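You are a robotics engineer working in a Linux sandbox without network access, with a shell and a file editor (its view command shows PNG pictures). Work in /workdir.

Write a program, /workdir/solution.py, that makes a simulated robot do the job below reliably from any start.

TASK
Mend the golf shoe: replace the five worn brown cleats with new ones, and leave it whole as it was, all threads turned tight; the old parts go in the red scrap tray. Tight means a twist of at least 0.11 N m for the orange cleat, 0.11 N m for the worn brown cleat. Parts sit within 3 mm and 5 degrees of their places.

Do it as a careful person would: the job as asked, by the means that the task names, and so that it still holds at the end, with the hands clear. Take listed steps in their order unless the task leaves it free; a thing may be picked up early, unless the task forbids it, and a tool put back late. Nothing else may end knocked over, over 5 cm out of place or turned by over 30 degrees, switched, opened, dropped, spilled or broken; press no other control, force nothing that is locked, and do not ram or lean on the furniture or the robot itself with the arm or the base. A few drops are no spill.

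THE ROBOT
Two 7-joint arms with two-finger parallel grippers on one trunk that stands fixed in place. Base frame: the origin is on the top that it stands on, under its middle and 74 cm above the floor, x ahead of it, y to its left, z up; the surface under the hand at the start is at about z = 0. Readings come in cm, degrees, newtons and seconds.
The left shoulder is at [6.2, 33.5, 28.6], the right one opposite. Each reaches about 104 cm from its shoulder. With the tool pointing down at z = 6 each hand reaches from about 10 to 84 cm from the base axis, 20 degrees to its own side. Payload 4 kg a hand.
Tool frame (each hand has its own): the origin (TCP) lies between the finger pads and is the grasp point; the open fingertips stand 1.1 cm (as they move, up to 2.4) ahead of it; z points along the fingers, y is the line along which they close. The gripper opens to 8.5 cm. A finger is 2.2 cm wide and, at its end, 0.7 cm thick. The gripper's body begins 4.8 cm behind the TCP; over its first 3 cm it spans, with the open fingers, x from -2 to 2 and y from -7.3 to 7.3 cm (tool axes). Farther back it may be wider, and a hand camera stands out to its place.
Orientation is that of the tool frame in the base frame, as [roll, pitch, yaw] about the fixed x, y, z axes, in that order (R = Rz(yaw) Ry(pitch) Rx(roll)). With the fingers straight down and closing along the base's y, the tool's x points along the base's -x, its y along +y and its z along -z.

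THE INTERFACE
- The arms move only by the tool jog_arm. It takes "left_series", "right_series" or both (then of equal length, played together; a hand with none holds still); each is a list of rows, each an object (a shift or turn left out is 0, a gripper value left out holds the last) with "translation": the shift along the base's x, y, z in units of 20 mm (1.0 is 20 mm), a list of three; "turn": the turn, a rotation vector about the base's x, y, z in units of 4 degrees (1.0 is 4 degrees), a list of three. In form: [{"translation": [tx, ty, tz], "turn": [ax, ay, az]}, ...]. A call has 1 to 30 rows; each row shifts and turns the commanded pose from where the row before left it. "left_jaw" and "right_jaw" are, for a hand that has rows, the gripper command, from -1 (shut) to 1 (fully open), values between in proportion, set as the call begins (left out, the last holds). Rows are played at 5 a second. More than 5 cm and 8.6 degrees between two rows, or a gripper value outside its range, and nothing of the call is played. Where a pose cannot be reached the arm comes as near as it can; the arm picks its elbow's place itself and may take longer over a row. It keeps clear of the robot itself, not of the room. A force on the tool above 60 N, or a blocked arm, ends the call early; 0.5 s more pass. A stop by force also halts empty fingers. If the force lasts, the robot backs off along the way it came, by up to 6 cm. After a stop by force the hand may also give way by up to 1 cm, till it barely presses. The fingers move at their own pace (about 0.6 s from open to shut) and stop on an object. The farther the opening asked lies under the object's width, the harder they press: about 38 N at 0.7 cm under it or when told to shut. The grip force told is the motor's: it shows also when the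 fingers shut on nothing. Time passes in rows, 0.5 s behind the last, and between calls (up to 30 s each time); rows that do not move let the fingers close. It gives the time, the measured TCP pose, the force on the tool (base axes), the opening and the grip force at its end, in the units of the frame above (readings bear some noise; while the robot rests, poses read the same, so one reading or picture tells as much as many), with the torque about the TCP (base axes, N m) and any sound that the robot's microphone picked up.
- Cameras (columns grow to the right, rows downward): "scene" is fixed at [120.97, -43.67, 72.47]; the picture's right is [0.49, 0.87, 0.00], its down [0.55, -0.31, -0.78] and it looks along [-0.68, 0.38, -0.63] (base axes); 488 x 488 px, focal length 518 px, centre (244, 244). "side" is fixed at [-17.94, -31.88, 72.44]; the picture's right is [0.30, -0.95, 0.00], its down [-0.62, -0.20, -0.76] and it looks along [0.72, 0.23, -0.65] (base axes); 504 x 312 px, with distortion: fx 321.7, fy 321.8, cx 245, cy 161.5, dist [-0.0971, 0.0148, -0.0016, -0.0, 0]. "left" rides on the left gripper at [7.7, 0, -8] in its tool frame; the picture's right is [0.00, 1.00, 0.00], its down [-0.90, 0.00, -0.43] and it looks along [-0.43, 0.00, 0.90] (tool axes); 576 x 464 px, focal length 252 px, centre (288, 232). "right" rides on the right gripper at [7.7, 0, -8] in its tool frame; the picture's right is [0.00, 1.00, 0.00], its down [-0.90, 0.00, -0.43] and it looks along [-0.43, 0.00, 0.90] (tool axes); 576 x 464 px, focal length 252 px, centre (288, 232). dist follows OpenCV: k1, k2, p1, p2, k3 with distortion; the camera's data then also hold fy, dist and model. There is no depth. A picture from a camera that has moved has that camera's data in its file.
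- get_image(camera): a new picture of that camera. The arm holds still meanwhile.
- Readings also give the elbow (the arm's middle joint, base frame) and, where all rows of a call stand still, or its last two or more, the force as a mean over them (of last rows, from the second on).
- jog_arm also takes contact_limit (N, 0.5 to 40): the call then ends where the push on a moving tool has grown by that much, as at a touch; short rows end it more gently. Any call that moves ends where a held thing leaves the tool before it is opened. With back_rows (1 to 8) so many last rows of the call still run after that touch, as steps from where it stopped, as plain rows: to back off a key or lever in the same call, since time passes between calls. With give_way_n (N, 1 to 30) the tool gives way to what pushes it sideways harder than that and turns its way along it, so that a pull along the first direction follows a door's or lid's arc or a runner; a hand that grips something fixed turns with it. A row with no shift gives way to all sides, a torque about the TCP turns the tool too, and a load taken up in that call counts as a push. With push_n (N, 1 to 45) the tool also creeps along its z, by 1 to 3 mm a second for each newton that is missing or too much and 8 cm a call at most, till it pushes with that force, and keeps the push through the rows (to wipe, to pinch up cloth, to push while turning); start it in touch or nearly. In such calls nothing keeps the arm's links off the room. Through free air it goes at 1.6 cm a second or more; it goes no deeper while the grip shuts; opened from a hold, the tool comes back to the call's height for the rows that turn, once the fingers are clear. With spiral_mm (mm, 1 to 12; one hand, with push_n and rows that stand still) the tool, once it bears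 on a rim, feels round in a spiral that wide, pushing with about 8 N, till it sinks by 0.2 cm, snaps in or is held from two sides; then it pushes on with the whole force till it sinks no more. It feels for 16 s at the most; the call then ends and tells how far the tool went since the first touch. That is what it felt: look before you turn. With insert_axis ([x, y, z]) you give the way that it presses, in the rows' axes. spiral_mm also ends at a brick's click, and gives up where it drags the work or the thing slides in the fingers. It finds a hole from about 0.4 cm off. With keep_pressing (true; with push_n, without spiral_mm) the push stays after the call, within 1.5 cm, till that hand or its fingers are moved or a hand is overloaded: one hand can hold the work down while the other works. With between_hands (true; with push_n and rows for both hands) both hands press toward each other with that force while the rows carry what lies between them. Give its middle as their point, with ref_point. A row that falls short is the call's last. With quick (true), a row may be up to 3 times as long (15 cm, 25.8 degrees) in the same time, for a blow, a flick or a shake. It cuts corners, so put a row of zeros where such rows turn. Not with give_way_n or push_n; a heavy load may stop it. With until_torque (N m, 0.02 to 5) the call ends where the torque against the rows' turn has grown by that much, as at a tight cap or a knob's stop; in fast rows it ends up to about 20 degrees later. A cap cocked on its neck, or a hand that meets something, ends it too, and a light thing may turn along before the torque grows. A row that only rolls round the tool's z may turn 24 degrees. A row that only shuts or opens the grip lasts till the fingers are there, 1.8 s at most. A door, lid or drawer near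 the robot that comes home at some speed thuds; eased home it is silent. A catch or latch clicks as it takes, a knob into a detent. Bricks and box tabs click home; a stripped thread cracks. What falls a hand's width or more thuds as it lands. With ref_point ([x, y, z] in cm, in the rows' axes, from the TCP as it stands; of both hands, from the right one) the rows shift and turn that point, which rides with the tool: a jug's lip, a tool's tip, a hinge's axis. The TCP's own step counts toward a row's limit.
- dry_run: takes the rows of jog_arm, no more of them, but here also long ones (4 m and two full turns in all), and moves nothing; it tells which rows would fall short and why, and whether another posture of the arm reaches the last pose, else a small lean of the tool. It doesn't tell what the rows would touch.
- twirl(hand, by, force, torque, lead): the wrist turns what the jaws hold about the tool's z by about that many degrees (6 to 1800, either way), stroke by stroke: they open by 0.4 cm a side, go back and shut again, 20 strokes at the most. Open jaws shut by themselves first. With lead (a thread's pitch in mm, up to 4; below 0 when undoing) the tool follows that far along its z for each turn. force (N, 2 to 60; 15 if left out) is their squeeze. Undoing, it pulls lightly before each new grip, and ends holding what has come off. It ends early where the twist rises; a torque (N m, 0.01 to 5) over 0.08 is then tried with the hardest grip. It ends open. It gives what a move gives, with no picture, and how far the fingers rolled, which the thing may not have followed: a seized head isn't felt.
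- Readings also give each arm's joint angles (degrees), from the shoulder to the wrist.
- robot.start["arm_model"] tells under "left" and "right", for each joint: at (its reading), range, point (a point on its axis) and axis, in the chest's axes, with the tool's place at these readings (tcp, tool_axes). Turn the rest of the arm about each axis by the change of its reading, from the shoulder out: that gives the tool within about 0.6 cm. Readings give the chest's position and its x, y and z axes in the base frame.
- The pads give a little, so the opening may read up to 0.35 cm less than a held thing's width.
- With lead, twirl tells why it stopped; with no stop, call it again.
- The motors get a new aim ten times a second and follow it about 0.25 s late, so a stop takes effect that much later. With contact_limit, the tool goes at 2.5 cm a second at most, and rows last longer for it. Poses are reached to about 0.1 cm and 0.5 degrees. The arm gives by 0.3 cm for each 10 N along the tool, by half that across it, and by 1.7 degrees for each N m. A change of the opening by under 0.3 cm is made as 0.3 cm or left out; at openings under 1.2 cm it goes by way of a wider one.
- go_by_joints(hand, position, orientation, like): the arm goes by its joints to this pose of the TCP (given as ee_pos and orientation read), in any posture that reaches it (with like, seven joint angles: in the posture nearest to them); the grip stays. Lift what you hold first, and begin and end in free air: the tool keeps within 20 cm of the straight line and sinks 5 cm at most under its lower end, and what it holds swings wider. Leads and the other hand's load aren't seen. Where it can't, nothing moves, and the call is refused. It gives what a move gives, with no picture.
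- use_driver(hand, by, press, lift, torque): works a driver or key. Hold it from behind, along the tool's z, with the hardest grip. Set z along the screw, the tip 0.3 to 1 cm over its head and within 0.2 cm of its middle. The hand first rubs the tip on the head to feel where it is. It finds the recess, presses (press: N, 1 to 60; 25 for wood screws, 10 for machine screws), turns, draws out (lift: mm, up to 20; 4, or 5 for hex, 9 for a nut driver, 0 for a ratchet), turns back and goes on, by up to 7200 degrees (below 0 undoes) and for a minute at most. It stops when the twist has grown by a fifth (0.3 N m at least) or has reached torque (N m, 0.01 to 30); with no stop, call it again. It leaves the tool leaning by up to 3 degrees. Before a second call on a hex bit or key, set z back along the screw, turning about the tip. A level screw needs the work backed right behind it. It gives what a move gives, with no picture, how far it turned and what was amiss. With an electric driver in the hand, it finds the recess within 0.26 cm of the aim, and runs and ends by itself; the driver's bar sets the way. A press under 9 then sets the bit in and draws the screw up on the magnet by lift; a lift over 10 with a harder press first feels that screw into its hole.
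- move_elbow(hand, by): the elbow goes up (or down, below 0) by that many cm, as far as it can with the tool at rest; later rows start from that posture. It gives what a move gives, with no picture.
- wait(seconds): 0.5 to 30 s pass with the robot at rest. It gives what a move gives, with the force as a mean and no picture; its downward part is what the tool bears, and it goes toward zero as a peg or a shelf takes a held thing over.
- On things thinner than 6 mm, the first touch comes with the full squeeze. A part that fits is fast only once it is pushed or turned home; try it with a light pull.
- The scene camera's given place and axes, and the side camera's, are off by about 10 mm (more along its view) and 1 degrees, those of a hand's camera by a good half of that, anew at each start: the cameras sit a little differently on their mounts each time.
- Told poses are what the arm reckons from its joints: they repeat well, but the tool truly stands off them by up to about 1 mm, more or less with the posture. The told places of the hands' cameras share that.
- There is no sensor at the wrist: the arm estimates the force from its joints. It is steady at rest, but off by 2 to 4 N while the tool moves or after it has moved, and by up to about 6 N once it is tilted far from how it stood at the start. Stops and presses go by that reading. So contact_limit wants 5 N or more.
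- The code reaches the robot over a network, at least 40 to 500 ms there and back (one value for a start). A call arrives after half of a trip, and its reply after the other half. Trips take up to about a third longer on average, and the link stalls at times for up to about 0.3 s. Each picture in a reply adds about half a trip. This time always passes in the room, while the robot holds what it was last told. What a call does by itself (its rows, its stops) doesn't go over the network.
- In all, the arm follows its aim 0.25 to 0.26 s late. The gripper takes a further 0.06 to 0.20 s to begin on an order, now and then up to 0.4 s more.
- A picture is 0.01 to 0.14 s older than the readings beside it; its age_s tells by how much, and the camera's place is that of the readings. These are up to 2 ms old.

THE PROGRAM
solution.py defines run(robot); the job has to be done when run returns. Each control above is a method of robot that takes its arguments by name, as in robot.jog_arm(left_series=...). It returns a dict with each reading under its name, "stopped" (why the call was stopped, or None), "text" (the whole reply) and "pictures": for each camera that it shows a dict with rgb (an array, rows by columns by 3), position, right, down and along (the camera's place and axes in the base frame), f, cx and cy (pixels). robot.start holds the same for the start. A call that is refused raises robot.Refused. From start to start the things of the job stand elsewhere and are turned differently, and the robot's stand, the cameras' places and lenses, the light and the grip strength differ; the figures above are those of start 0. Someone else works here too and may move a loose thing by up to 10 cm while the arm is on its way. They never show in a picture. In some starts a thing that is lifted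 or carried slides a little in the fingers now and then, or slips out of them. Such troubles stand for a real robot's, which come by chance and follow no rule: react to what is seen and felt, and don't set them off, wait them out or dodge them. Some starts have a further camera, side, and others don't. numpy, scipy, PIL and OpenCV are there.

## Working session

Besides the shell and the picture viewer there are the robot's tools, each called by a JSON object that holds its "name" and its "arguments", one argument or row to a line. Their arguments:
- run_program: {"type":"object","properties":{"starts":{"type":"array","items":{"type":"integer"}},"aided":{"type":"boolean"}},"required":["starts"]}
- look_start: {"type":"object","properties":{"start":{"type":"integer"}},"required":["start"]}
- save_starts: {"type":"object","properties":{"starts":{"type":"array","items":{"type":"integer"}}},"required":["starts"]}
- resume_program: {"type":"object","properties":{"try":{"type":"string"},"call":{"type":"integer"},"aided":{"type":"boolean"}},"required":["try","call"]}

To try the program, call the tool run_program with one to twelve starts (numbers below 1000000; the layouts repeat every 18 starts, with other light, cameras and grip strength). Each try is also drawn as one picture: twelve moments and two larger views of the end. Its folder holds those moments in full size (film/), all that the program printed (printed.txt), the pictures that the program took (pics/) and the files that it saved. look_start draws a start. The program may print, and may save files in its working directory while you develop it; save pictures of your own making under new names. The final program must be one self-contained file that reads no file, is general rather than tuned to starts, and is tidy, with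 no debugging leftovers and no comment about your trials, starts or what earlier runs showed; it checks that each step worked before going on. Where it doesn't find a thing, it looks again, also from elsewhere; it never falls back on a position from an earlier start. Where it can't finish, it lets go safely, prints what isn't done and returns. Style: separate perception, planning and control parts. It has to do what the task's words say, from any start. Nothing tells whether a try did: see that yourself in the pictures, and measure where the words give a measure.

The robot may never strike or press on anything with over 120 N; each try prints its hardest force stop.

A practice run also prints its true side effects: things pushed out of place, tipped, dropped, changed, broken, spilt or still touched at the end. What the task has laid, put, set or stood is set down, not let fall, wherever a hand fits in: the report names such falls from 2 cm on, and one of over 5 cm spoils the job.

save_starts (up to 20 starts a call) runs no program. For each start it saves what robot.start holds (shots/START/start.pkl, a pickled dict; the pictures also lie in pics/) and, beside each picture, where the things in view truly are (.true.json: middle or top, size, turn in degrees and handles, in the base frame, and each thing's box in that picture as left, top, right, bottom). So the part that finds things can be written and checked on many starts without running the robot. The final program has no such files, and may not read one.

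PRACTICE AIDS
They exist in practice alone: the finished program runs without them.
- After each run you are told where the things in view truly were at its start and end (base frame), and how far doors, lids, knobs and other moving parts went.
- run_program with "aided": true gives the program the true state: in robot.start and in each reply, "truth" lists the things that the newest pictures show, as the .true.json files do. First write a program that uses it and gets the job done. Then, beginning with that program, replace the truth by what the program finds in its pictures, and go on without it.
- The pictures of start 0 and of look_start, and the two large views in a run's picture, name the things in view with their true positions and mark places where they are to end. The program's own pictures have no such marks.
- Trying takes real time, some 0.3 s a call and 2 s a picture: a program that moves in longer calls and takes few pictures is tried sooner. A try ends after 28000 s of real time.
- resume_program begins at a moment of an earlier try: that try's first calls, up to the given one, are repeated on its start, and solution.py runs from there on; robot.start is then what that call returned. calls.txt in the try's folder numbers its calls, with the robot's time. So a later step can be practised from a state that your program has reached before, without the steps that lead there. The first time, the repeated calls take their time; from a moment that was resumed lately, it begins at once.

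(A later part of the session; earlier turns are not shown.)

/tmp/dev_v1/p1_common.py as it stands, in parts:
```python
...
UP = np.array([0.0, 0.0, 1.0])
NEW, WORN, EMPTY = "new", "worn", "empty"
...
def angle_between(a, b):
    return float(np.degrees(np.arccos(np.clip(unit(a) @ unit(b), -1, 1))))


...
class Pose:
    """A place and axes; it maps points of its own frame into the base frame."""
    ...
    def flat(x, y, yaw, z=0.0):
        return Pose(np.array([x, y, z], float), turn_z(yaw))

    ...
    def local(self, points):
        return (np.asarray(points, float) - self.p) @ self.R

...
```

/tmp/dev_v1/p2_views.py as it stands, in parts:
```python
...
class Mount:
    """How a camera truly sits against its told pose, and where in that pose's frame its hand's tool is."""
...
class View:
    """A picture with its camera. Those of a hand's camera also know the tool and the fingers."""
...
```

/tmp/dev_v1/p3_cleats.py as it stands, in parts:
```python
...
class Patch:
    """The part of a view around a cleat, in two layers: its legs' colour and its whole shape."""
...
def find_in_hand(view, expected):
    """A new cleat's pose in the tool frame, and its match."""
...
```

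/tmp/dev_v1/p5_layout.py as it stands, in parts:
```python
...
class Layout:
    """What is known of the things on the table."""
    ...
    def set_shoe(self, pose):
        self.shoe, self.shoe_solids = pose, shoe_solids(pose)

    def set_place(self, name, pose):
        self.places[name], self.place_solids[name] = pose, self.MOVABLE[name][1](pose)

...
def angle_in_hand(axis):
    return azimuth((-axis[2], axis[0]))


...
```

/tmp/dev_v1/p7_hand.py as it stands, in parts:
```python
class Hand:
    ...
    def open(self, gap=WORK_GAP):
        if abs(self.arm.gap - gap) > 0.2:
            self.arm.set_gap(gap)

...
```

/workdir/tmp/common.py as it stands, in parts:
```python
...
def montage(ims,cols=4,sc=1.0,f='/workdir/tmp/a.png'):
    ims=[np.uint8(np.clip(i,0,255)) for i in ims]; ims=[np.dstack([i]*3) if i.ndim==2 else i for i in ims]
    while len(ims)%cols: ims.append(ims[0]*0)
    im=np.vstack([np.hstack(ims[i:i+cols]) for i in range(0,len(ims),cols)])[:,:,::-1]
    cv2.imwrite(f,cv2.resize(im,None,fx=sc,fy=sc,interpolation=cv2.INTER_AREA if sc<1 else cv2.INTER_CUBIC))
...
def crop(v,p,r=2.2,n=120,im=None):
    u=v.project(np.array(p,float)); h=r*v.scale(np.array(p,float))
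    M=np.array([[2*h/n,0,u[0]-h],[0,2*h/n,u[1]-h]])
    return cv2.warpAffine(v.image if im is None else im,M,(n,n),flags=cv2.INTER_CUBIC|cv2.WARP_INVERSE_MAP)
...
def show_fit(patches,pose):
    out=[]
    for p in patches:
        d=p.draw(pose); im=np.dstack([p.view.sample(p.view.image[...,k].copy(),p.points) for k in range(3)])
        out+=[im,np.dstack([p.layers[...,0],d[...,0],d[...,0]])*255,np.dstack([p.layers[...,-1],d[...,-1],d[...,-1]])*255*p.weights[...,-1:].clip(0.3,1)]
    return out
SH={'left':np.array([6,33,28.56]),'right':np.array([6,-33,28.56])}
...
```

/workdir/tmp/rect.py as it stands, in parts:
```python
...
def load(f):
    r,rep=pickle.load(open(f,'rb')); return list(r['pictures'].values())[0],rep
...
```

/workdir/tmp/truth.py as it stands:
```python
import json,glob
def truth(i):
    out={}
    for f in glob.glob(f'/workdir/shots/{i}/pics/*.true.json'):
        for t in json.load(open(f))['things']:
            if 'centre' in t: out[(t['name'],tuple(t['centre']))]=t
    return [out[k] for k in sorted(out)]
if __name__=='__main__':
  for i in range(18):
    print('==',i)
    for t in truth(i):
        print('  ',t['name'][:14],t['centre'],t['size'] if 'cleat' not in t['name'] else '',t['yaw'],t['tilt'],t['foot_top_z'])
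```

{"name": "run_program", "arguments": {
  "starts": [0,1,2,3,4,8,10,11,12,14,16,17],
  "aided": true
}}

```text
start 0: the program ran to its end; ended at 990 s after 540 calls; force stops 0; side effects: none; picture: runs/014_start0/film.png
truly, at the start (base frame, cm): orange cleat middle [86.0, -0.7, 1.1], turned 110.0 degrees; orange cleat middle [65.2, 9.1, 0.7], turned 150.0 degrees; orange cleat middle [52.0, -6.6, 12.7], turned 0.0 degrees; orange cleat middle [93.2, -4.5, 0.7], turned -134.0 degrees; orange cleat middle [65.2, -12.3, 0.7], turned 153.0 degrees; orange cleat middle [62.7, 3.4, 0.7], turned 147.0 degrees; orange cleat middle [62.4, -3.5, 12.7], turned 0.0 degrees; worn brown cleat middle [38.8, -5.7, 12.7], turned 0.0 degrees; worn brown cleat middle [38.8, -1.3, 12.7], turned 0.0 degrees; worn brown cleat middle [52.0, -0.4, 12.7], turned 0.0 degrees; worn brown cleat middle [57.5, -6.7, 12.7], turned 0.0 degrees; worn brown cleat middle [57.5, -0.3, 12.7], turned 0.0 degrees; red scrap tray top [20.0, -3.5, 0.4], turned 0.0 degrees; leaflet middle [57.1, 28.9, 13.3], turned 1.0 degrees; red scrap tray middle [20.0, -3.5, 1.5], turned 0.0 degrees
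truly, at the end (base frame, cm): orange cleat middle [57.5, -6.7, 12.7], turned -38.0 degrees; orange cleat middle [38.8, -1.3, 12.7], turned -17.0 degrees; orange cleat middle [52.0, -6.6, 12.7], turned 0.0 degrees; orange cleat middle [57.5, -0.3, 12.7], turned 33.0 degrees; orange cleat middle [52.0, -0.4, 12.7], turned 10.0 degrees; orange cleat middle [38.8, -5.7, 12.7], turned 51.0 degrees; orange cleat middle [62.4, -3.5, 12.7], turned 0.0 degrees; worn brown cleat middle [24.4, -1.1, 1.1], turned -174.0 degrees; worn brown cleat middle [19.5, -6.4, 1.1], turned -178.0 degrees; worn brown cleat middle [20.1, -1.0, 1.1], turned -168.0 degrees; worn brown cleat middle [24.3, -5.8, 1.1], turned -165.0 degrees; worn brown cleat middle [16.1, -5.7, 1.1], turned 14.0 degrees; red scrap tray top [20.0, -3.5, 0.4], turned 0.0 degrees
Done: all cleats are new and tight, the worn ones are in the tray.
calls 540 pics 98 sim 990s real 896s cpu 77s

start 1: the program ran to its end; ended at 982 s after 524 calls; force stops 0; side effects: none; picture: runs/014_start1/film.png
truly, at the start (base frame, cm): orange cleat middle [23.2, 8.9, 0.7], turned 125.0 degrees; orange cleat middle [23.2, 16.1, 0.7], turned 123.0 degrees; orange cleat middle [48.0, 6.6, 12.7], turned -180.0 degrees; orange cleat middle [32.0, -4.4, 0.7], turned -122.0 degrees; orange cleat middle [50.3, -8.0, 0.7], turned -50.0 degrees; orange cleat middle [32.5, 3.8, 0.7], turned 1.0 degrees; orange cleat middle [37.6, 3.5, 12.7], turned -180.0 degrees; worn brown cleat middle [61.2, 5.7, 12.7], turned -180.0 degrees; worn brown cleat middle [61.2, 1.3, 12.7], turned -180.0 degrees; worn brown cleat middle [48.0, 0.4, 12.7], turned -180.0 degrees; worn brown cleat middle [42.5, 6.7, 12.7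], turned -180.0 degrees; worn brown cleat middle [42.5, 0.3, 12.7], turned -180.0 degrees; red scrap tray top [80.0, 3.5, 0.4], turned -180.0 degrees; leaflet middle [59.7, -22.4, 13.3], turned 180.0 degrees; white cleat holder middle [19.0, 2.1, 0.9], turned 179.0 degrees
truly, at the end (base frame, cm): orange cleat middle [42.5, 6.7, 12.7], turned -15.0 degrees; orange cleat middle [42.5, 0.3, 12.7], turned -73.0 degrees; orange cleat middle [48.0, 6.6, 12.7], turned -180.0 degrees; orange cleat middle [48.0, 0.4, 12.7], turned 94.0 degrees; orange cleat middle [61.2, 5.7, 12.7], turned 153.0 degrees; orange cleat middle [61.2, 1.3, 12.7], turned -88.0 degrees; orange cleat middle [37.6, 3.5, 12.7], turned -180.0 degrees; worn brown cleat middle [82.6, 3.8, 1.1], turned 31.0 degrees; worn brown cleat middle [77.8, 5.1, 1.1], turned -14.0 degrees; worn brown cleat middle [75.6, 1.2, 1.1], turned 53.0 degrees; worn brown cleat middle [79.8, 1.1, 1.1], turned 52.0 degrees; worn brown cleat middle [84.5, 0.9, 1.1], turned 56.0 degrees; red scrap tray top [80.1, 3.5, 0.4], turned -180.0 degrees
Setback: the cleat has turned in the fingers
Setback: the cleat has turned in the fingers
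Setback: the cleat has turned in the fingers
Setback: the cleat has turned in the fingers
Done: all cleats are new and tight, the worn ones are in the tray.
calls 524 pics 104 sim 982s real 891s cpu 83s

start 2: the program ran to its end; ended at 1048 s after 542 calls; force stops 0; side effects: none; picture: runs/014_start2/film.png
truly, at the start (base frame, cm): orange cleat middle [45.9, -12.9, 0.7], turned 134.0 degrees; orange cleat middle [81.9, 7.7, 0.7], turned -19.0 degrees; orange cleat middle [52.0, -6.6, 12.7], turned 0.0 degrees; orange cleat middle [72.3, -12.2, 0.7], turned -81.0 degrees; orange cleat middle [46.0, 4.2, 0.7], turned 145.0 degrees; orange cleat middle [67.6, -9.6, 0.7], turned -89.0 degrees; orange cleat middle [62.4, -3.5, 12.7], turned 0.0 degrees; worn brown cleat middle [38.8, -5.7, 12.7], turned 0.0 degrees; worn brown cleat middle [38.8, -1.3, 12.7], turned 0.0 degrees; worn brown cleat middle [52.0, -0.4, 12.7], turned 0.0 degrees; worn brown cleat middle [57.5, -6.7, 12.7], turned 0.0 degrees; worn brown cleat middle [57.5, -0.3, 12.7], turned 0.0 degrees; red scrap tray top [20.0, -3.5, 0.4], turned 0.0 degrees; leaflet middle [41.1, 21.0, 13.3], turned -4.0 degrees; red scrap tray middle [20.0, -3.5, 1.5], turned 0.0 degrees
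truly, at the end (base frame, cm): orange cleat middle [38.8, -1.3, 12.7], turned 17.0 degrees; orange cleat middle [57.5, -0.3, 12.7], turned -178.0 degrees; orange cleat middle [52.0, -6.6, 12.7], turned 0.0 degrees; orange cleat middle [57.5, -6.7, 12.7], turned 4.0 degrees; orange cleat middle [38.8, -5.7, 12.7], turned 43.0 degrees; orange cleat middle [52.0, -0.4, 12.7], turned 96.0 degrees; orange cleat middle [62.4, -3.5, 12.7], turned 0.0 degrees; worn brown cleat middle [24.4, -3.6, 1.1], turned -21.0 degrees; worn brown cleat middle [15.6, -1.2, 1.1], turned -178.0 degrees; worn brown cleat middle [20.1, -1.2, 1.1], turned -44.0 degrees; worn brown cleat middle [20.1, -6.1, 1.1], turned -73.0 degrees; worn brown cleat middle [16.1, -6.0, 1.1], turned 16.0 degrees; red scrap tray top [20.0, -3.5, 0.4], turned 0.0 degrees
Setback: the cleat has moved
Done: all cleats are new and tight, the worn ones are in the tray.
calls 542 pics 101 sim 1048s real 923s cpu 80s

start 3: the program ran to its end; ended at 1161 s after 538 calls; force stops 0; side effects: none; picture: runs/014_start3/film.png
truly, at the start (base frame, cm): orange cleat middle [93.9, 3.6, 0.7], turned -166.0 degrees; orange cleat middle [53.8, 8.4, 0.7], turned -70.0 degrees; orange cleat middle [57.0, -6.6, 12.7], turned 0.0 degrees; orange cleat middle [81.7, -16.3, 0.7], turned 82.0 degrees; orange cleat middle [60.3, 5.9, 0.7], turned -10.0 degrees; orange cleat middle [96.9, -8.8, 0.7], turned 179.0 degrees; orange cleat middle [67.4, -3.5, 12.7], turned 0.0 degrees; worn brown cleat middle [43.8, -5.7, 12.7], turned 0.0 degrees; worn brown cleat middle [43.8, -1.3, 12.7], turned 0.0 degrees; worn brown cleat middle [57.0, -0.4, 12.7], turned 0.0 degrees; worn brown cleat middle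 [62.5, -6.7, 12.7], turned 0.0 degrees; worn brown cleat middle [62.5, -0.3, 12.7], turned 0.0 degrees; red scrap tray top [25.0, -3.5, 0.4], turned 0.0 degrees; leaflet middle [48.6, 25.2, 13.3], turned -2.0 degrees; red scrap tray middle [25.0, -3.5, 1.5], turned 0.0 degrees
truly, at the end (base frame, cm): orange cleat middle [62.5, -6.7, 12.7], turned -5.0 degrees; orange cleat middle [43.8, -5.7, 12.7], turned 1.0 degrees; orange cleat middle [57.0, -6.6, 12.7], turned 0.0 degrees; orange cleat middle [57.0, -0.4, 12.7], turned -120.0 degrees; orange cleat middle [43.8, -1.3, 12.7], turned 71.0 degrees; orange cleat middle [62.5, -0.3, 12.7], turned 17.0 degrees; orange cleat middle [67.4, -3.5, 12.7], turned 0.0 degrees; worn brown cleat middle [29.2, -1.3, 1.1], turned -167.0 degrees; worn brown cleat middle [20.8, -1.2, 1.1], turned -175.0 degrees; worn brown cleat middle [25.1, -1.4, 1.1], turned -166.0 degrees; worn brown cleat middle [27.5, -6.0, 1.1], turned -43.0 degrees; worn brown cleat middle [21.1, -5.9, 1.1], turned 16.0 degrees; red scrap tray top [25.0, -3.5, 0.4], turned 0.0 degrees
Done: all cleats are new and tight, the worn ones are in the tray.
calls 538 pics 98 sim 1161s real 971s cpu 72s

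start 4: the program ran to its end; ended at 1317 s after 789 calls; force stops 0; side effects: none; picture: runs/014_start4/film.png
truly, at the start (base frame, cm): orange cleat middle [54.8, 5.2, 0.7], turned -171.0 degrees; orange cleat middle [75.8, -11.5, 0.7], turned -3.0 degrees; orange cleat middle [47.0, -6.6, 12.7], turned 0.0 degrees; orange cleat middle [60.7, -17.7, 2.0], turned -124.0 degrees; orange cleat middle [47.4, 5.4, 0.7], turned 143.0 degrees; orange cleat middle [85.7, -2.6, 0.7], turned -153.0 degrees; orange cleat middle [57.4, -3.5, 12.7], turned 0.0 degrees; worn brown cleat middle [33.8, -5.7, 12.7], turned 0.0 degrees; worn brown cleat middle [33.8, -1.3, 12.7], turned 0.0 degrees; worn brown cleat middle [47.0, -0.4, 12.7], turned 0.0 degrees; worn brown cleat middle [52.5, -6.7, 12.7], turned 0.0 degrees; worn brown cleat middle [52.5, -0.3, 12.7], turned 0.0 degrees; red scrap tray top [15.0, -3.5, 0.4], turned 0.0 degrees; leaflet middle [35.0, 22.9, 13.3], turned 7.0 degrees; white cleat holder middle [65.4, -13.7, 0.9], turned 14.0 degrees
truly, at the end (base frame, cm): orange cleat middle [33.8, -1.3, 12.7], turned -77.0 degrees; orange cleat middle [52.5, -6.7, 12.7], turned 31.0 degrees; orange cleat middle [47.0, -6.6, 12.7], turned 0.0 degrees; orange cleat middle [47.0, -0.4, 12.7], turned -150.0 degrees; orange cleat middle [33.8, -5.7, 12.7], turned -76.0 degrees; orange cleat middle [52.5, -0.3, 12.7], turned -9.0 degrees; orange cleat middle [57.4, -3.5, 12.7], turned 0.0 degrees; worn brown cleat middle [16.9, -0.6, 1.1], turned -120.0 degrees; worn brown cleat middle [9.9, -2.8, 1.1], turned 175.0 degrees; worn brown cleat middle [16.1, -5.3, 1.1], turned 129.0 degrees; worn brown cleat middle [18.2, -3.0, 1.1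], turned -137.0 degrees; worn brown cleat middle [12.9, -0.6, 1.1], turned -168.0 degrees; red scrap tray top [14.9, -3.1, 0.4], turned -1.0 degrees
Setback: the fingers did not close on the cleat in the sole
Setback: the fingers did not close on the cleat in the sole
Setback: the fingers did not close on the cleat in the sole
Setback: the fingers did not close on the cleat in the sole
Setback: the fingers did not close on the cleat in the sole
Setback: the fingers did not close on the cleat in the sole
Setback: the fingers did not close on the cleat in the sole
Setback: the fingers did not close on the cleat in the sole
Setback: the fingers did not close on the cleat in the sole
Setback: the fingers did not close on the cleat in the sole
Setback: the fingers did not close on the cleat in the sole
Setback: the fingers did not close on the cleat in the sole
Setback: the fingers did not close on the cleat in the sole
Setback: the fingers did not close on the cleat in the sole
Setback: the cleat could not be made out where it was seen
Setback: the tray is not where it was
Done: all cleats are new and tight, the worn ones are in the tray.
calls 789 pics 152 sim 1317s real 1153s cpu 107s

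start 8: the program ran to its end; ended at 633 s after 373 calls; force stops 0; side effects: cleat is still touched; picture: runs/014_start8/film.png
truly, at the start (base frame, cm): orange cleat middle [88.3, 3.8, 0.7], turned 28.0 degrees; orange cleat middle [73.3, -11.2, 0.7], turned 166.0 degrees; orange cleat middle [52.0, -6.6, 12.7], turned 0.0 degrees; orange cleat middle [62.4, 2.8, 0.7], turned 46.0 degrees; orange cleat middle [62.3, -15.4, 0.7], turned 62.0 degrees; orange cleat middle [51.5, -11.0, 0.7], turned 108.0 degrees; orange cleat middle [62.4, -3.5, 12.7], turned 0.0 degrees; worn brown cleat middle [38.8, -5.7, 12.7], turned 0.0 degrees; worn brown cleat middle [38.8, -1.3, 12.7], turned 0.0 degrees; worn brown cleat middle [52.0, -0.4, 12.7], turned 0.0 degrees; worn brown cleat middle [57.5, -6.7, 12.7], turned 0.0 degrees; worn brown cleat middle [57.5, -0.3, 12.7], turned 0.0 degrees; red scrap tray top [20.0, -3.5, 0.4], turned 0.0 degrees; leaflet middle [41.1, 27.0, 13.3], turned -8.0 degrees; red scrap tray middle [20.0, -3.5, 1.5], turned 0.0 degrees
truly, at the end (base frame, cm): orange cleat middle [88.3, 3.8, 0.7], turned 28.0 degrees; orange cleat middle [73.3, -11.2, 0.7], turned 166.0 degrees; orange cleat middle [52.0, -6.6, 12.7], turned 0.0 degrees; orange cleat middle [26.7, 54.6, 36.2], turned 90.0 degrees; orange cleat middle [62.3, -15.4, 0.7], turned 62.0 degrees; orange cleat middle [38.8, -5.7, 12.7], turned 40.0 degrees; orange cleat middle [62.4, -3.5, 12.7], turned 0.0 degrees; worn brown cleat middle [24.1, -3.6, 1.1], turned 157.0 degrees; worn brown cleat middle [19.9, -1.1, 1.1], turned -118.0 degrees; worn brown cleat middle [52.0, -0.4, 12.7], turned 0.0 degrees; worn brown cleat middle [57.5, -6.7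, 12.7], turned 0.0 degrees; worn brown cleat middle [57.5, -0.3, 12.7], turned 0.0 degrees; red scrap tray top [20.0, -3.5, 0.4], turned 0.0 degrees; leaflet middle [41.1, 27.0, 13.3], turned -8.0 degrees
Setback: the cleat has turned in the fingers
Setback: the cleat has turned in the fingers
Setback: the cleat has turned in the fingers
Setback: the cleat has turned in the fingers
Setback: the cleat has turned in the fingers
Setback: the cleat has turned in the fingers
Setback: the cleat has turned in the fingers
Setback: the cleat has turned in the fingers
Setback: the cleat has turned in the fingers
Setback: the cleat has turned in the fingers
Setback: the cleat has turned in the fingers
Setback: the cleat has turned in the fingers
Setback: the cleat has turned in the fingers
Setback: the cleat has turned in the fingers
Setback: the cleat has turned in the fingers
Setback: the cleat has turned in the fingers
Setback: the cleat has turned in the fingers
Setback: the cleat has turned in the fingers
Setback: the cleat has turned in the fingers
Setback: the cleat has turned in the fingers
Setback: the cleat has turned in the fingers
Setback: the cleat has turned in the fingers
Setback: the cleat has turned in the fingers
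Setback: the cleat has turned in the fingers
Setback: the cleat has turned in the fingers
Setback: the cleat has turned in the fingers
Setback: the cleat has turned in the fingers
Setback: the cleat has turned in the fingers
Setback: the cleat has turned in the fingers
Setback: the cleat has turned in the fingers
Setback: the cleat has turned in the fingers
Stopping: too many setbacks
Not done - worn cleats to take out: 3; empty sockets: 1
calls 373 pics 112 sim 633s real 694s cpu 96s

start 10: the program ran to its end; ended at 1567 s after 886 calls; force stops 0; side effects: none; picture: runs/014_start10/film.png
truly, at the start (base frame, cm): orange cleat middle [40.1, -42.5, 0.7], turned 134.0 degrees; orange cleat middle [26.5, -41.8, 0.7], turned 97.0 degrees; orange cleat middle [28.4, -27.0, 12.7], turned -90.0 degrees; orange cleat middle [21.0, -48.7, 0.7], turned 22.0 degrees; orange cleat middle [25.7, -18.0, 0.7], turned 108.0 degrees; orange cleat middle [19.7, -58.1, 0.7], turned 41.0 degrees; orange cleat middle [31.5, -37.4, 12.7], turned -90.0 degrees; worn brown cleat middle [29.3, -13.8, 12.7], turned -90.0 degrees; worn brown cleat middle [33.7, -13.8, 12.7], turned -90.0 degrees; worn brown cleat middle [34.6, -27.0, 12.7], turned -90.0 degrees; worn brown cleat middle [28.3, -32.5, 12.7], turned -90.0 degrees; worn brown cleat middle [34.7, -32.5, 12.7], turned -90.0 degrees; red scrap tray top [31.5, 5.0, 0.4], turned -90.0 degrees; leaflet middle [58.0, -23.9, 13.3], turned -101.0 degrees; white cleat holder middle [31.5, -53.0, 0.9], turned -90.0 degrees; red scrap tray middle [31.5, 5.0, 1.5], turned -90.0 degrees
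truly, at the end (base frame, cm): orange cleat middle [33.7, -13.8, 12.7], turned 55.0 degrees; orange cleat middle [29.3, -13.8, 12.7], turned 42.0 degrees; orange cleat middle [28.4, -27.0, 12.7], turned -90.0 degrees; orange cleat middle [34.6, -27.0, 12.7], turned -41.0 degrees; orange cleat middle [25.7, -18.0, 0.7], turned 108.0 degrees; orange cleat middle [28.3, -32.5, 12.7], turned -62.0 degrees; orange cleat middle [31.5, -37.4, 12.7], turned -90.0 degrees; worn brown cleat middle [30.7, 0.3, 1.1], turned 44.0 degrees; worn brown cleat middle [29.0, 8.9, 1.1], turned -164.0 degrees; worn brown cleat middle [33.9, 7.1, 1.1], turned 95.0 degrees; worn brown cleat middle [29.3, 5.2, 1.1], turned -135.0 degrees; worn brown cleat middle [34.0, 3.4, 1.1], turned 75.0 degrees; red scrap tray top [31.5, 5.0, 0.4], turned -90.0 degrees; white cleat holder middle [31.5, -53.0, 0.9], turned -90.0 degrees
Setback: the cleat could not be made out where it was seen
Setback: the cleat has moved
Setback: the tray is not where it was
Setback: the cleat has slipped out of the fingers
Setback: the fingers met something on their way to the cleat
Setback: the cleat could not be made out where it was seen
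Setback: the cleat has moved
Setback: the cleat has moved
Setback: the cleat could not be made out where it was seen
Setback: the cleat could not be made out where it was seen
Setback: the cleat could not be made out where it was seen
Setback: the cleat could not be made out where it was seen
Stopping: no further new cleat was found
Not done - empty sockets: 1
calls 886 pics 196 sim 1567s real 1370s cpu 182s

start 11: the program ran to its end; ended at 1983 s after 1128 calls; force stops 0; side effects: none; picture: runs/014_start11/film.png
truly, at the start (base frame, cm): orange cleat middle [94.0, 4.2, 0.7], turned 43.0 degrees; orange cleat middle [54.6, 5.2, 0.7], turned -172.0 degrees; orange cleat middle [57.0, -6.6, 12.7], turned 0.0 degrees; orange cleat middle [96.6, -4.2, 0.7], turned 29.0 degrees; orange cleat middle [85.6, 8.4, 0.7], turned -159.0 degrees; orange cleat middle [65.6, 3.2, 0.7], turned 85.0 degrees; orange cleat middle [67.4, -3.5, 12.7], turned 0.0 degrees; worn brown cleat middle [43.8, -5.7, 12.7], turned 0.0 degrees; worn brown cleat middle [43.8, -1.3, 12.7], turned 0.0 degrees; worn brown cleat middle [57.0, -0.4, 12.7], turned 0.0 degrees; worn brown cleat middle [62.5, -6.7, 12.7], turned 0.0 degrees; worn brown cleat middle [62.5, -0.3, 12.7], turned 0.0 degrees; red scrap tray top [25.0, -3.5, 0.4], turned 0.0 degrees; leaflet middle [59.6, 28.8, 13.3], turned 4.0 degrees; red scrap tray middle [25.0, -3.5, 1.5], turned 0.0 degrees
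truly, at the end (base frame, cm): orange cleat middle [62.5, -6.7, 12.7], turned 175.0 degrees; orange cleat middle [43.8, -5.7, 12.7], turned -85.0 degrees; orange cleat middle [57.0, -6.6, 12.7], turned 0.0 degrees; orange cleat middle [62.5, -0.3, 12.7], turned -146.0 degrees; orange cleat middle [57.0, -0.4, 12.7], turned -58.0 degrees; orange cleat middle [43.8, -1.3, 12.7], turned 160.0 degrees; orange cleat middle [67.4, -3.5, 12.7], turned 0.0 degrees; worn brown cleat middle [29.2, -1.2, 1.1], turned -168.0 degrees; worn brown cleat middle [20.9, -1.3, 1.1], turned -173.0 degrees; worn brown cleat middle [25.0, -1.2, 1.1], turned -165.0 degrees; worn brown cleat middle [27.3, -5.9, 1.1], turned -104.0 degrees; worn brown cleat middle [20.7, -5.9, 1.1], turned 16.0 degrees; red scrap tray top [25.0, -3.5, 0.4], turned 0.0 degrees
Setback: the cleat has turned in the fingers
Setback: the cleat has turned in the fingers
Setback: the cleat has turned in the fingers
Setback: the cleat has turned in the fingers
Setback: the cleat has turned in the fingers
Setback: the cleat has turned in the fingers
Setback: the cleat has turned in the fingers
Setback: the cleat has turned in the fingers
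Setback: the cleat has turned in the fingers
Setback: the cleat has turned in the fingers
Setback: the cleat has turned in the fingers
Setback: the cleat has turned in the fingers
Setback: the cleat has turned in the fingers
Setback: the cleat has turned in the fingers
Setback: the cleat has turned in the fingers
Setback: the cleat has turned in the fingers
Setback: the cleat has turned in the fingers
Setback: the cleat has turned in the fingers
Setback: the cleat has slipped out of the fingers
Setback: the cleat has turned in the fingers
Setback: the cleat has moved
Setback: the cleat has turned in the fingers
Done: all cleats are new and tight, the worn ones are in the tray.
calls 1128 pics 268 sim 1983s real 1829s cpu 204s

start 12: the program ran to its end; ended at 1346 s after 834 calls; force stops 0; side effects: none; picture: runs/014_start12/film.png
truly, at the start (base frame, cm): orange cleat middle [67.3, -12.2, 0.7], turned -175.0 degrees; orange cleat middle [76.9, 8.1, 0.7], turned 84.0 degrees; orange cleat middle [57.0, -6.6, 12.7], turned 0.0 degrees; orange cleat middle [63.8, 6.7, 0.7], turned -75.0 degrees; orange cleat middle [96.2, -1.7, 0.7], turned 93.0 degrees; orange cleat middle [74.4, -13.6, 0.7], turned 44.0 degrees; orange cleat middle [67.4, -3.5, 12.7], turned 0.0 degrees; worn brown cleat middle [43.8, -5.7, 12.7], turned 0.0 degrees; worn brown cleat middle [43.8, -1.3, 12.7], turned 0.0 degrees; worn brown cleat middle [57.0, -0.4, 12.7], turned 0.0 degrees; worn brown cleat middle [62.5, -6.7, 12.7], turned 0.0 degrees; worn brown cleat middle [62.5, -0.3, 12.7], turned 0.0 degrees; red scrap tray top [25.0, -3.5, 0.4], turned 0.0 degrees; leaflet middle [52.8, 26.1, 13.3], turned 12.0 degrees; red scrap tray middle [25.0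, -3.5, 1.5], turned 0.0 degrees
truly, at the end (base frame, cm): orange cleat middle [43.8, -1.3, 12.7], turned 84.0 degrees; orange cleat middle [62.5, -6.7, 12.7], turned -95.0 degrees; orange cleat middle [57.0, -6.6, 12.7], turned 0.0 degrees; orange cleat middle [43.8, -5.7, 12.7], turned -16.0 degrees; orange cleat middle [62.5, -0.3, 12.7], turned -60.0 degrees; orange cleat middle [57.0, -0.4, 12.7], turned 135.0 degrees; orange cleat middle [67.4, -3.5, 12.7], turned 0.0 degrees; worn brown cleat middle [29.3, -5.8, 1.1], turned -166.0 degrees; worn brown cleat middle [20.7, -1.1, 1.1], turned 14.0 degrees; worn brown cleat middle [27.1, -0.9, 1.1], turned -106.0 degrees; worn brown cleat middle [25.0, -5.8, 1.1], turned -165.0 degrees; worn brown cleat middle [20.8, -5.8, 1.1], turned -165.0 degrees; red scrap tray top [25.0, -3.5, 0.4], turned 0.0 degrees
Done: all cleats are new and tight, the worn ones are in the tray.
calls 834 pics 161 sim 1346s real 1228s cpu 122s

start 14: the program ran to its end; ended at 1158 s after 648 calls; force stops 0; side effects: none; picture: runs/014_start14/film.png
truly, at the start (base frame, cm): orange cleat middle [59.9, -13.9, 0.7], turned 38.0 degrees; orange cleat middle [88.1, 0.2, 0.7], turned -37.0 degrees; orange cleat middle [52.0, -6.6, 12.7], turned 0.0 degrees; orange cleat middle [77.1, 7.4, 0.7], turned 3.0 degrees; orange cleat middle [73.2, -3.9, 0.7], turned -16.0 degrees; orange cleat middle [55.4, 7.6, 0.7], turned -152.0 degrees; orange cleat middle [62.4, -3.5, 12.7], turned 0.0 degrees; worn brown cleat middle [38.8, -5.7, 12.7], turned 0.0 degrees; worn brown cleat middle [38.8, -1.3, 12.7], turned 0.0 degrees; worn brown cleat middle [52.0, -0.4, 12.7], turned 0.0 degrees; worn brown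 cleat middle [57.5, -6.7, 12.7], turned 0.0 degrees; worn brown cleat middle [57.5, -0.3, 12.7], turned 0.0 degrees; red scrap tray top [20.0, -3.5, 0.4], turned 0.0 degrees; leaflet middle [55.9, 24.2, 13.3], turned -4.0 degrees; red scrap tray middle [20.0, -3.5, 1.5], turned 0.0 degrees
truly, at the end (base frame, cm): orange cleat middle [38.8, -1.3, 12.7], turned 14.0 degrees; orange cleat middle [57.5, -0.3, 12.7], turned 144.0 degrees; orange cleat middle [52.0, -6.6, 12.7], turned 0.0 degrees; orange cleat middle [57.5, -6.7, 12.7], turned 166.0 degrees; orange cleat middle [52.0, -0.4, 12.7], turned -174.0 degrees; orange cleat middle [38.8, -5.7, 12.7], turned -80.0 degrees; orange cleat middle [62.4, -3.5, 12.7], turned 0.0 degrees; worn brown cleat middle [24.2, -1.1, 1.1], turned -171.0 degrees; worn brown cleat middle [15.8, -1.4, 1.1], turned -156.0 degrees; worn brown cleat middle [20.0, -1.1, 1.1], turned -163.0 degrees; worn brown cleat middle [24.4, -5.7, 1.1], turned -163.0 degrees; worn brown cleat middle [16.0, -6.1, 1.1], turned -164.0 degrees; red scrap tray top [20.0, -3.6, 0.4], turned 0.0 degrees
Setback: the cleat has moved
Setback: the cleat has moved
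Done: all cleats are new and tight, the worn ones are in the tray.
calls 648 pics 126 sim 1158s real 1052s cpu 99s

start 16: the program ran to its end; ended at 1177 s after 656 calls; force stops 0; side effects: none; picture: runs/014_start16/film.png
truly, at the start (base frame, cm): orange cleat middle [51.7, -14.2, 0.7], turned 17.0 degrees; orange cleat middle [65.5, -14.3, 0.7], turned -61.0 degrees; orange cleat middle [52.0, -6.6, 12.7], turned 0.0 degrees; orange cleat middle [79.0, 6.1, 0.7], turned 104.0 degrees; orange cleat middle [47.1, -12.3, 0.7], turned 90.0 degrees; orange cleat middle [91.4, -4.7, 0.7], turned -17.0 degrees; orange cleat middle [62.4, -3.5, 12.7], turned 0.0 degrees; worn brown cleat middle [38.8, -5.7, 12.7], turned 0.0 degrees; worn brown cleat middle [38.8, -1.3, 12.7], turned 0.0 degrees; worn brown cleat middle [52.0, -0.4, 12.7], turned 0.0 degrees; worn brown cleat middle [57.5, -6.7, 12.7], turned 0.0 degrees; worn brown cleat middle [57.5, -0.3, 12.7], turned 0.0 degrees; red scrap tray top [20.0, -3.5, 0.4], turned 0.0 degrees; leaflet middle [41.0, 24.7, 13.3], turned 16.0 degrees; red scrap tray middle [20.0, -3.5, 1.5], turned 0.0 degrees
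truly, at the end (base frame, cm): orange cleat middle [57.5, -0.3, 12.7], turned -56.0 degrees; orange cleat middle [38.8, -1.3, 12.7], turned 54.0 degrees; orange cleat middle [52.0, -6.6, 12.7], turned 0.0 degrees; orange cleat middle [52.0, -0.4, 12.7], turned -65.0 degrees; orange cleat middle [38.8, -5.7, 12.7], turned -5.0 degrees; orange cleat middle [57.5, -6.7, 12.7], turned 117.0 degrees; orange cleat middle [62.4, -3.5, 12.7], turned 0.0 degrees; worn brown cleat middle [23.9, -1.0, 1.1], turned -173.0 degrees; worn brown cleat middle [15.5, -0.8, 1.1], turned 2.0 degrees; worn brown cleat middle [19.7, -1.1, 1.1], turned -164.0 degrees; worn brown cleat middle [23.9, -5.7, 1.1], turned 16.0 degrees; worn brown cleat middle [15.6, -5.7, 1.1], turned 14.0 degrees; red scrap tray top [20.0, -3.4, 0.4], turned 0.0 degrees
Setback: the cleat has turned in the fingers
Setback: the cleat has slipped out of the fingers
Setback: the cleat has moved
Setback: the cleat has slipped out of the fingers
Done: all cleats are new and tight, the worn ones are in the tray.
calls 656 pics 127 sim 1177s real 1074s cpu 124s

start 17: the program ran to its end; ended at 1093 s after 518 calls; force stops 0; side effects: none; picture: runs/014_start17/film.png
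truly, at the start (base frame, cm): orange cleat middle [33.4, -1.6, 0.7], turned -51.0 degrees; orange cleat middle [7.8, 4.6, 0.7], turned -109.0 degrees; orange cleat middle [48.0, 6.6, 12.7], turned 180.0 degrees; orange cleat middle [44.8, 13.1, 0.7], turned 160.0 degrees; orange cleat middle [12.8, -3.5, 0.7], turned 99.0 degrees; orange cleat middle [43.3, -3.7, 0.7], turned -88.0 degrees; orange cleat middle [37.6, 3.5, 12.7], turned 180.0 degrees; worn brown cleat middle [61.2, 5.7, 12.7], turned 180.0 degrees; worn brown cleat middle [61.2, 1.3, 12.7], turned 180.0 degrees; worn brown cleat middle [48.0, 0.4, 12.7], turned 180.0 degrees; worn brown cleat middle [42.5, 6.7, 12.7], turned 180.0 degrees; worn brown cleat middle [42.5, 0.3, 12.7], turned 180.0 degrees; red scrap tray top [80.0, 3.5, 0.4], turned -180.0 degrees; leaflet middle [50.0, -28.2, 13.3], turned 174.0 degrees; white cleat holder middle [22.0, 3.5, 0.9], turned -180.0 degrees
truly, at the end (base frame, cm): orange cleat middle [48.0, 0.4, 12.7], turned -109.0 degrees; orange cleat middle [42.5, 0.3, 12.7], turned 17.0 degrees; orange cleat middle [48.0, 6.6, 12.7], turned 180.0 degrees; orange cleat middle [61.2, 5.7, 12.7], turned -125.0 degrees; orange cleat middle [42.5, 6.7, 12.7], turned 15.0 degrees; orange cleat middle [61.2, 1.3, 12.7], turned 149.0 degrees; orange cleat middle [37.6, 3.5, 12.7], turned 180.0 degrees; worn brown cleat middle [82.8, 3.9, 1.1], turned 43.0 degrees; worn brown cleat middle [78.4, 5.2, 1.1], turned -10.0 degrees; worn brown cleat middle [76.2, 1.1, 1.1], turned 54.0 degrees; worn brown cleat middle [80.7, 0.7, 1.1], turned 52.0 degrees; worn brown cleat middle [84.3, 5.8, 1.1], turned 65.0 degrees; red scrap tray top [80.3, 3.5, 0.4], turned -178.0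 degrees
Done: all cleats are new and tight, the worn ones are in the tray.
calls 518 pics 93 sim 1093s real 937s cpu 78s
```

```bash
cd /workdir
f=runs/014_start8/debug.txt; n=$(grep -n -m1 '! set_down' $f | cut -d: -f1); sed -n "$((n-24)),$((n+12))p" $f | cut -c1-200
```

```text
 222   396s     pic 43 [50.65  9.12 23.45] gap 3.57 [('worn', [52.0, -0.4, 12.7], 0.0, 0)]
 225   400s     pic 44 [55.  -2.8 20.9] gap 3.57 [('worn', [57.5, -0.3, 12.7], 0.0, 0)]
 225   400s     < calibrate <[49.89 -3.46  0.01] ax[0. 0. 1.] y0> -> (<[50.09 -3.47  0.05] ax[0. 0. 1.] y0> 0.37) [0.6]
 225   400s     < calibrate <[50.09 -3.47  0.05] ax[0. 0. 1.] y0> -> (<[50.09 -3.47  0.06] ax[0. 0. 1.] y0> 0.34) [0.6]
 225   400s   < study_sole  -> . [2.2]
 225   400s   > examine S(new [62.23  2.87  0.91] f1)
 228   405s     pic 45 [59.66  7.1   9.96] gap 3.57 [('worn', [57.5, -0.3, 12.7], 0.0, 0)]
 232   414s     pic 46 [62.92  3.67 10.3 ] gap 3.57 [('worn', [57.5, -0.3, 12.7], 0.0, 0)]
 232   414s     < find_cleat [62.5   2.75  0.9 ] new -> (<[62.47  2.83  0.98] ax[ 0. -0.  1.] y106> 0.97) [0.6]
 232   414s   < examine  -> <[62.46  2.82  0.96] ax[ 0. -0.  1.] y106> [1.8]
 232   414s   > pick <[62.46  2.82  0.96] ax[ 0. -0.  1.] y106> new 3.60
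 235   418s       pic 47 [62.92  5.71  6.79] gap 3.57 [('oran', [62.4, 2.8, 0.7], 46.0, 0)]
 235   418s       < find_again <[62.46  2.82  0.96] ax[ 0. -0.  1.] y106> new -> (<[62.46  2.86  0.95] ax[-0.   -0.01  1.  ] y166> 0.98) [0.0]
 235   418s     < aim <[62.46  2.82  0.96] ax[ 0. -0.  1.] y106> new -> [-0.    0.04 -0.  ] [0.1]
 237   422s     feel [62.61  3.69  3.12] short 0.08 F [ 2.7 -0.4 -0.2]
 237   422s     > take <[62.46  2.86  0.96] ax[ 0. -0.  1.] y106> new <[62.59  3.55  2.86] ax[-0.09 -0.49 -0.87] y80>
 238   422s         pic 48 [62.55  3.71  3.07] gap 3.57 [('oran', [62.4, 2.8, 0.7], 46.0, 0)]
 238   422s         < find_again <[62.46  2.86  0.96] ax[ 0. -0.  1.] y106> new -> (<[62.48  2.86  0.95] ax[ 0. -0.  1.] y-135> 0.94) [0.0]
 238   422s       < aim <[62.46  2.86  0.96] ax[ 0. -0.  1.] y106> new -> [ 0.01  0.   -0.  ] [0.1]
 239   424s       feel [62.6   3.55  2.86] short 0.10 F [2.4 0.3 1.6]
 242   430s > put_aside 
 242   430s   > set_down 
 245   434s     pic 49 [46.37 10.03  4.38] gap 2.45 [('oran', [45.7, 9.9, 2.2], -24.0, 0)]
 245   434s     < find_in_hand <[0.43 0.   1.98] ax[-0.5  -0.01 -0.87] y-29> -> (<[0.06 0.03 2.63] ax[ 0.74 -0.    0.67] y-135> 0.88) [0.1]
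 245   434s   ! set_down Trouble('the cleat has turned in the fingers')
 245   434s ! put_aside Trouble('the cleat has turned in the fingers')
 245   434s > recover 
 246   434s   pic 50 [46.5  10.07  4.31] gap 2.45 [('oran', [45.7, 9.9, 2.2], -24.0, 0)]
 246   434s > put_aside 
 246   434s   > set_down 
 250   444s     pic 51 [ 35.05 -20.67   4.7 ] gap 2.45 [('oran', [36.9, -20.7, 3.4], -66.0, 72)]
 250   444s     < find_in_hand <[0.06 0.03 2.63] ax[ 0.74 -0.    0.67] y-135> -> (<[-0.08  0.    2.52] ax[-0.46  0.   -0.89] y-29> 0.97) [0.1]
 250   444s   ! set_down Trouble('the cleat has turned in the fingers')
 250   444s ! put_aside Trouble('the cleat has turned in the fingers')
 250   444s > recover 
 251   444s   pic 52 [ 35.2  -20.62   4.74] gap 2.45 [('oran', [36.9, -20.7, 3.4], -66.0, 72)]
 251   444s > put_aside 
```

```bash
cd /workdir; f=runs/014_start4/debug.txt; n=$(grep -n -m1 '! unscrew' $f | cut -d: -f1); sed -n "$((n-6)),$((n+8))p" $f | cut -c1-200; grep -o 'gap 2\.[0-9]*' -h runs/014*/debug.txt | sort | uniq -c | tr '\n' ' '; echo;  grep -o 'gap 2\.[0-9]*' -h $f | sort | uniq -c | tr '\n' ' '; echo; f=runs/014_start1/debug.txt; grep -B3 '! s' $f | cut -c1-200 | head -12
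```

```text
     24 gap 2.35     187 gap 2.36      18 gap 2.37      13 gap 2.38      33 gap 2.39      67 gap 2.4      43 gap 2.41      15 gap 2.42      54 gap 2.43      85 gap 2.44      98 gap 2.45      18 gap 2.46       1 gap 2.48 
     13 gap 2.38      15 gap 2.42      18 gap 2.46 
 110   204s > start_thread 0
 113   210s   pic 24 [61.35  5.78 17.46] gap 2.44 [('oran', [61.3, 5.8, 15.2], 49.0, 1)]
 113   210s   < find_in_hand <[-0.02 -0.06  2.02] ax[ 0.02 -0.   -1.  ] y0> -> (<[-0.01 -0.04  2.02] ax[ 0.12  0.   -0.99] y0> 0.96) [0.1]
 113   210s ! start_thread Trouble('the cleat has turned in the fingers')
--
 129   231s > start_thread 0
 132   235s   pic 30 [61.23  5.7  17.44] gap 2.44 [('oran', [61.2, 5.7, 15.2], 49.0, 1)]
 132   235s   < find_in_hand <[-0.   -0.05  2.07] ax[ 0.05  0.   -1.  ] y0> -> (<[-0.02 -0.05  2.08] ax[ 0.11 -0.   -0.99] y-0> 0.97) [0.1]
 132   235s ! start_thread Trouble('the cleat has turned in the fingers')
--
 134   235s > start_thread 0
 137   238s   pic 33 [61.23  5.72 17.45] gap 2.44 [('oran', [61.2, 5.7, 15.2], 49.0, 1)]sed: invalid option -- '6'
Usage: sed [OPTION]... {script-only-if-no-other-script} [input-file]...

  -n, --quiet, --silent
                 suppress automatic printing of pattern space
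      --debug
                 annotate program execution
  -e script, --expression=script
                 add the script to the commands to be executed
  -f script-file, --file=script-file
                 add the contents of script-file to the commands to be executed
  --follow-symlinks
                 follow symlinks when processing in place
  -i[SUFFIX], --in-place[=SUFFIX]
                 edit files in place (makes backup if SUFFIX supplied)
  -l N, --line-length=N
                 specify the desired line-wrap length for the 'l' command
  --posix
                 disable all GNU extensions.
  -E, -r, --regexp-extended
                 use extended regular expressions in the script
                 (for portability use POSIX -E).
  -s, --separate
                 consider files as separate rather than as a single,
                 continuous long stream.
      --sandbox
                 operate in sandbox mode (disable e/r/w commands).
  -u, --unbuffered
                 load minimal amounts of data from the input files and flush
                 the output buffers more often
  -z, --null-data
                 separate lines by NUL characters
      --help     display this help and exit
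      --version  output version information and exit

If no -e, --expression, -f, or --file option is given, then the first
non-option argument is taken as the sed script to interpret.  All
remaining arguments are names of input files; if no input files are
specified, then the standard input is read.

GNU sed home page: <https://www.gnu.org/software/sed/>.
General help using GNU software: <https://www.gnu.org/gethelp/>.
```

```bash
cd /workdir; export OMP_NUM_THREADS=1; grep -A1 -E 'find_in_hand' runs/014_start8/debug.txt | grep find_in_hand | sed -n '6,12p' | cut -c1-200; cat >> tmp/common.py <<'E'
def pics(run):
    P,shoe,places=pickle.load(open(f'/workdir/runs/{run}/pics.pkl','rb'))
    def view(i):
        p,cam,gap,tp,tR,err,T,n=P[i]; p=dict(p); p['rgb']=cv2.imdecode(p['rgb'],1); m=Mount(Pose(tp,tR))
        if not err.any(): err=next((q[5] for q in P[i:] if q[1]==cam and q[5].any()),err)
        m.error=err; m.known=True
        v=View(p,m,gap); v.truth=T; v.side=cam; v.rgb=p['rgb']; return v
    view.n=len(P); view.P=P
    L=Layout(list(SH.values())); L.set_shoe(Pose.flat(shoe[0][0],shoe[0][1],shoe[1],shoe[0][2])); L.ground=0; L.watched={NEW}
    for k,(p,y) in places.items(): L.set_place(k,Pose.flat(p[0],p[1],y))
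    return view,L
def nearest_truth(v,p,name='cleat'):
    return min([t for t in v.truth or [] if 'centre' in t and name in t['name'] and 'holder' not in t['name']],key=lambda t:np.linalg.norm(t['centre']-p),default=None)
E
cat > tmp/t13.py <<'E'
exec(open('/workdir/tmp/common.py').read())
ims=[]
for run,i in (('014_start8',49),('014_start8',51),('014_start8',53),('014_start1',24),('014_start1',23)):
    view,L=pics(run); v=view(i); c=v.tool((0,0,2.1)); ims.append(crop(v,c,2.6,168))
    t=nearest_truth(v,c); print(run,i,v.tool.local(t['centre']),t['tilt'],angle_between(v.tool.axis,-UP))
    P=Patch(v,c,NEW); h,m=find_in_hand(v,Pose(np.array([0,0,2.0]),np.diag([1,-1,-1.]))); print('   ',h.p,angle_in_hand(h.axis),m)
    ims+=[cv2.resize(x,(168,168)) for x in show_fit([P],v.tool@h)]
montage(ims,8,1)
E
python tmp/t13.py
```

```text
 250   444s     < find_in_hand <[0.06 0.03 2.63] ax[ 0.74 -0.    0.67] y-135> -> (<[-0.08  0.    2.52] ax[-0.46  0.   -0.89] y-29> 0.97) [0.1]
 254   449s     < find_in_hand <[-0.08  0.    2.52] ax[-0.46  0.   -0.89] y-29> -> (<[-0.13  0.04  2.78] ax[0.68 0.   0.73] y-138> 0.88) [0.1]
 258   455s     < find_in_hand <[-0.13  0.04  2.78] ax[0.68 0.   0.73] y-138> -> (<[-0.09  0.01  2.54] ax[-0.46  0.   -0.89] y-28> 0.97) [0.1]
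 262   461s     < find_in_hand <[-0.09  0.01  2.54] ax[-0.46  0.   -0.89] y-28> -> (<[-0.13  0.04  2.84] ax[0.71 0.   0.7 ] y-138> 0.89) [0.1]
 266   467s     < find_in_hand <[-0.13  0.04  2.84] ax[0.71 0.   0.7 ] y-138> -> (<[-0.09  0.    2.54] ax[-0.45  0.   -0.89] y-28> 0.97) [0.1]
 270   473s     < find_in_hand <[-0.09  0.    2.54] ax[-0.45  0.   -0.89] y-28> -> (<[-0.18  0.02  2.85] ax[0.68 0.   0.73] y-138> 0.89) [0.1]
 274   478s     < find_in_hand <[-0.18  0.02  2.85] ax[0.68 0.   0.73] y-138> -> (<[-0.2  -0.    2.69] ax[-0.44 -0.   -0.9 ] y-28> 0.97) [0.2]
014_start8 49 [0.34 0.02 2.24] 0 29.74970513991873
    [0.09 0.04 2.55] 134.5374607591352 0.8688704102786156
014_start8 51 [0.35 0.09 2.13] 72 42.38211333477218
    [ 0.26 -0.    2.07] -29.312398950805633 0.9750444084375385
014_start8 53 [0.37 0.01 2.23] 3 27.29667307510905
    [0.24 0.02 2.22] 139.2385274197647 0.8796141128981045
014_start1 24 [ 0.01 -0.13  2.3 ] 1 0.1679322115218383
    [-0.   -0.04  2.  ] 6.1488480647128725 0.9627697714689242
014_start1 23 [-0.1  -0.08  2.32] 1 0.15219717117939421
    [-0.   -0.06  1.99] 1.464379820094887 0.9588997248845786
```

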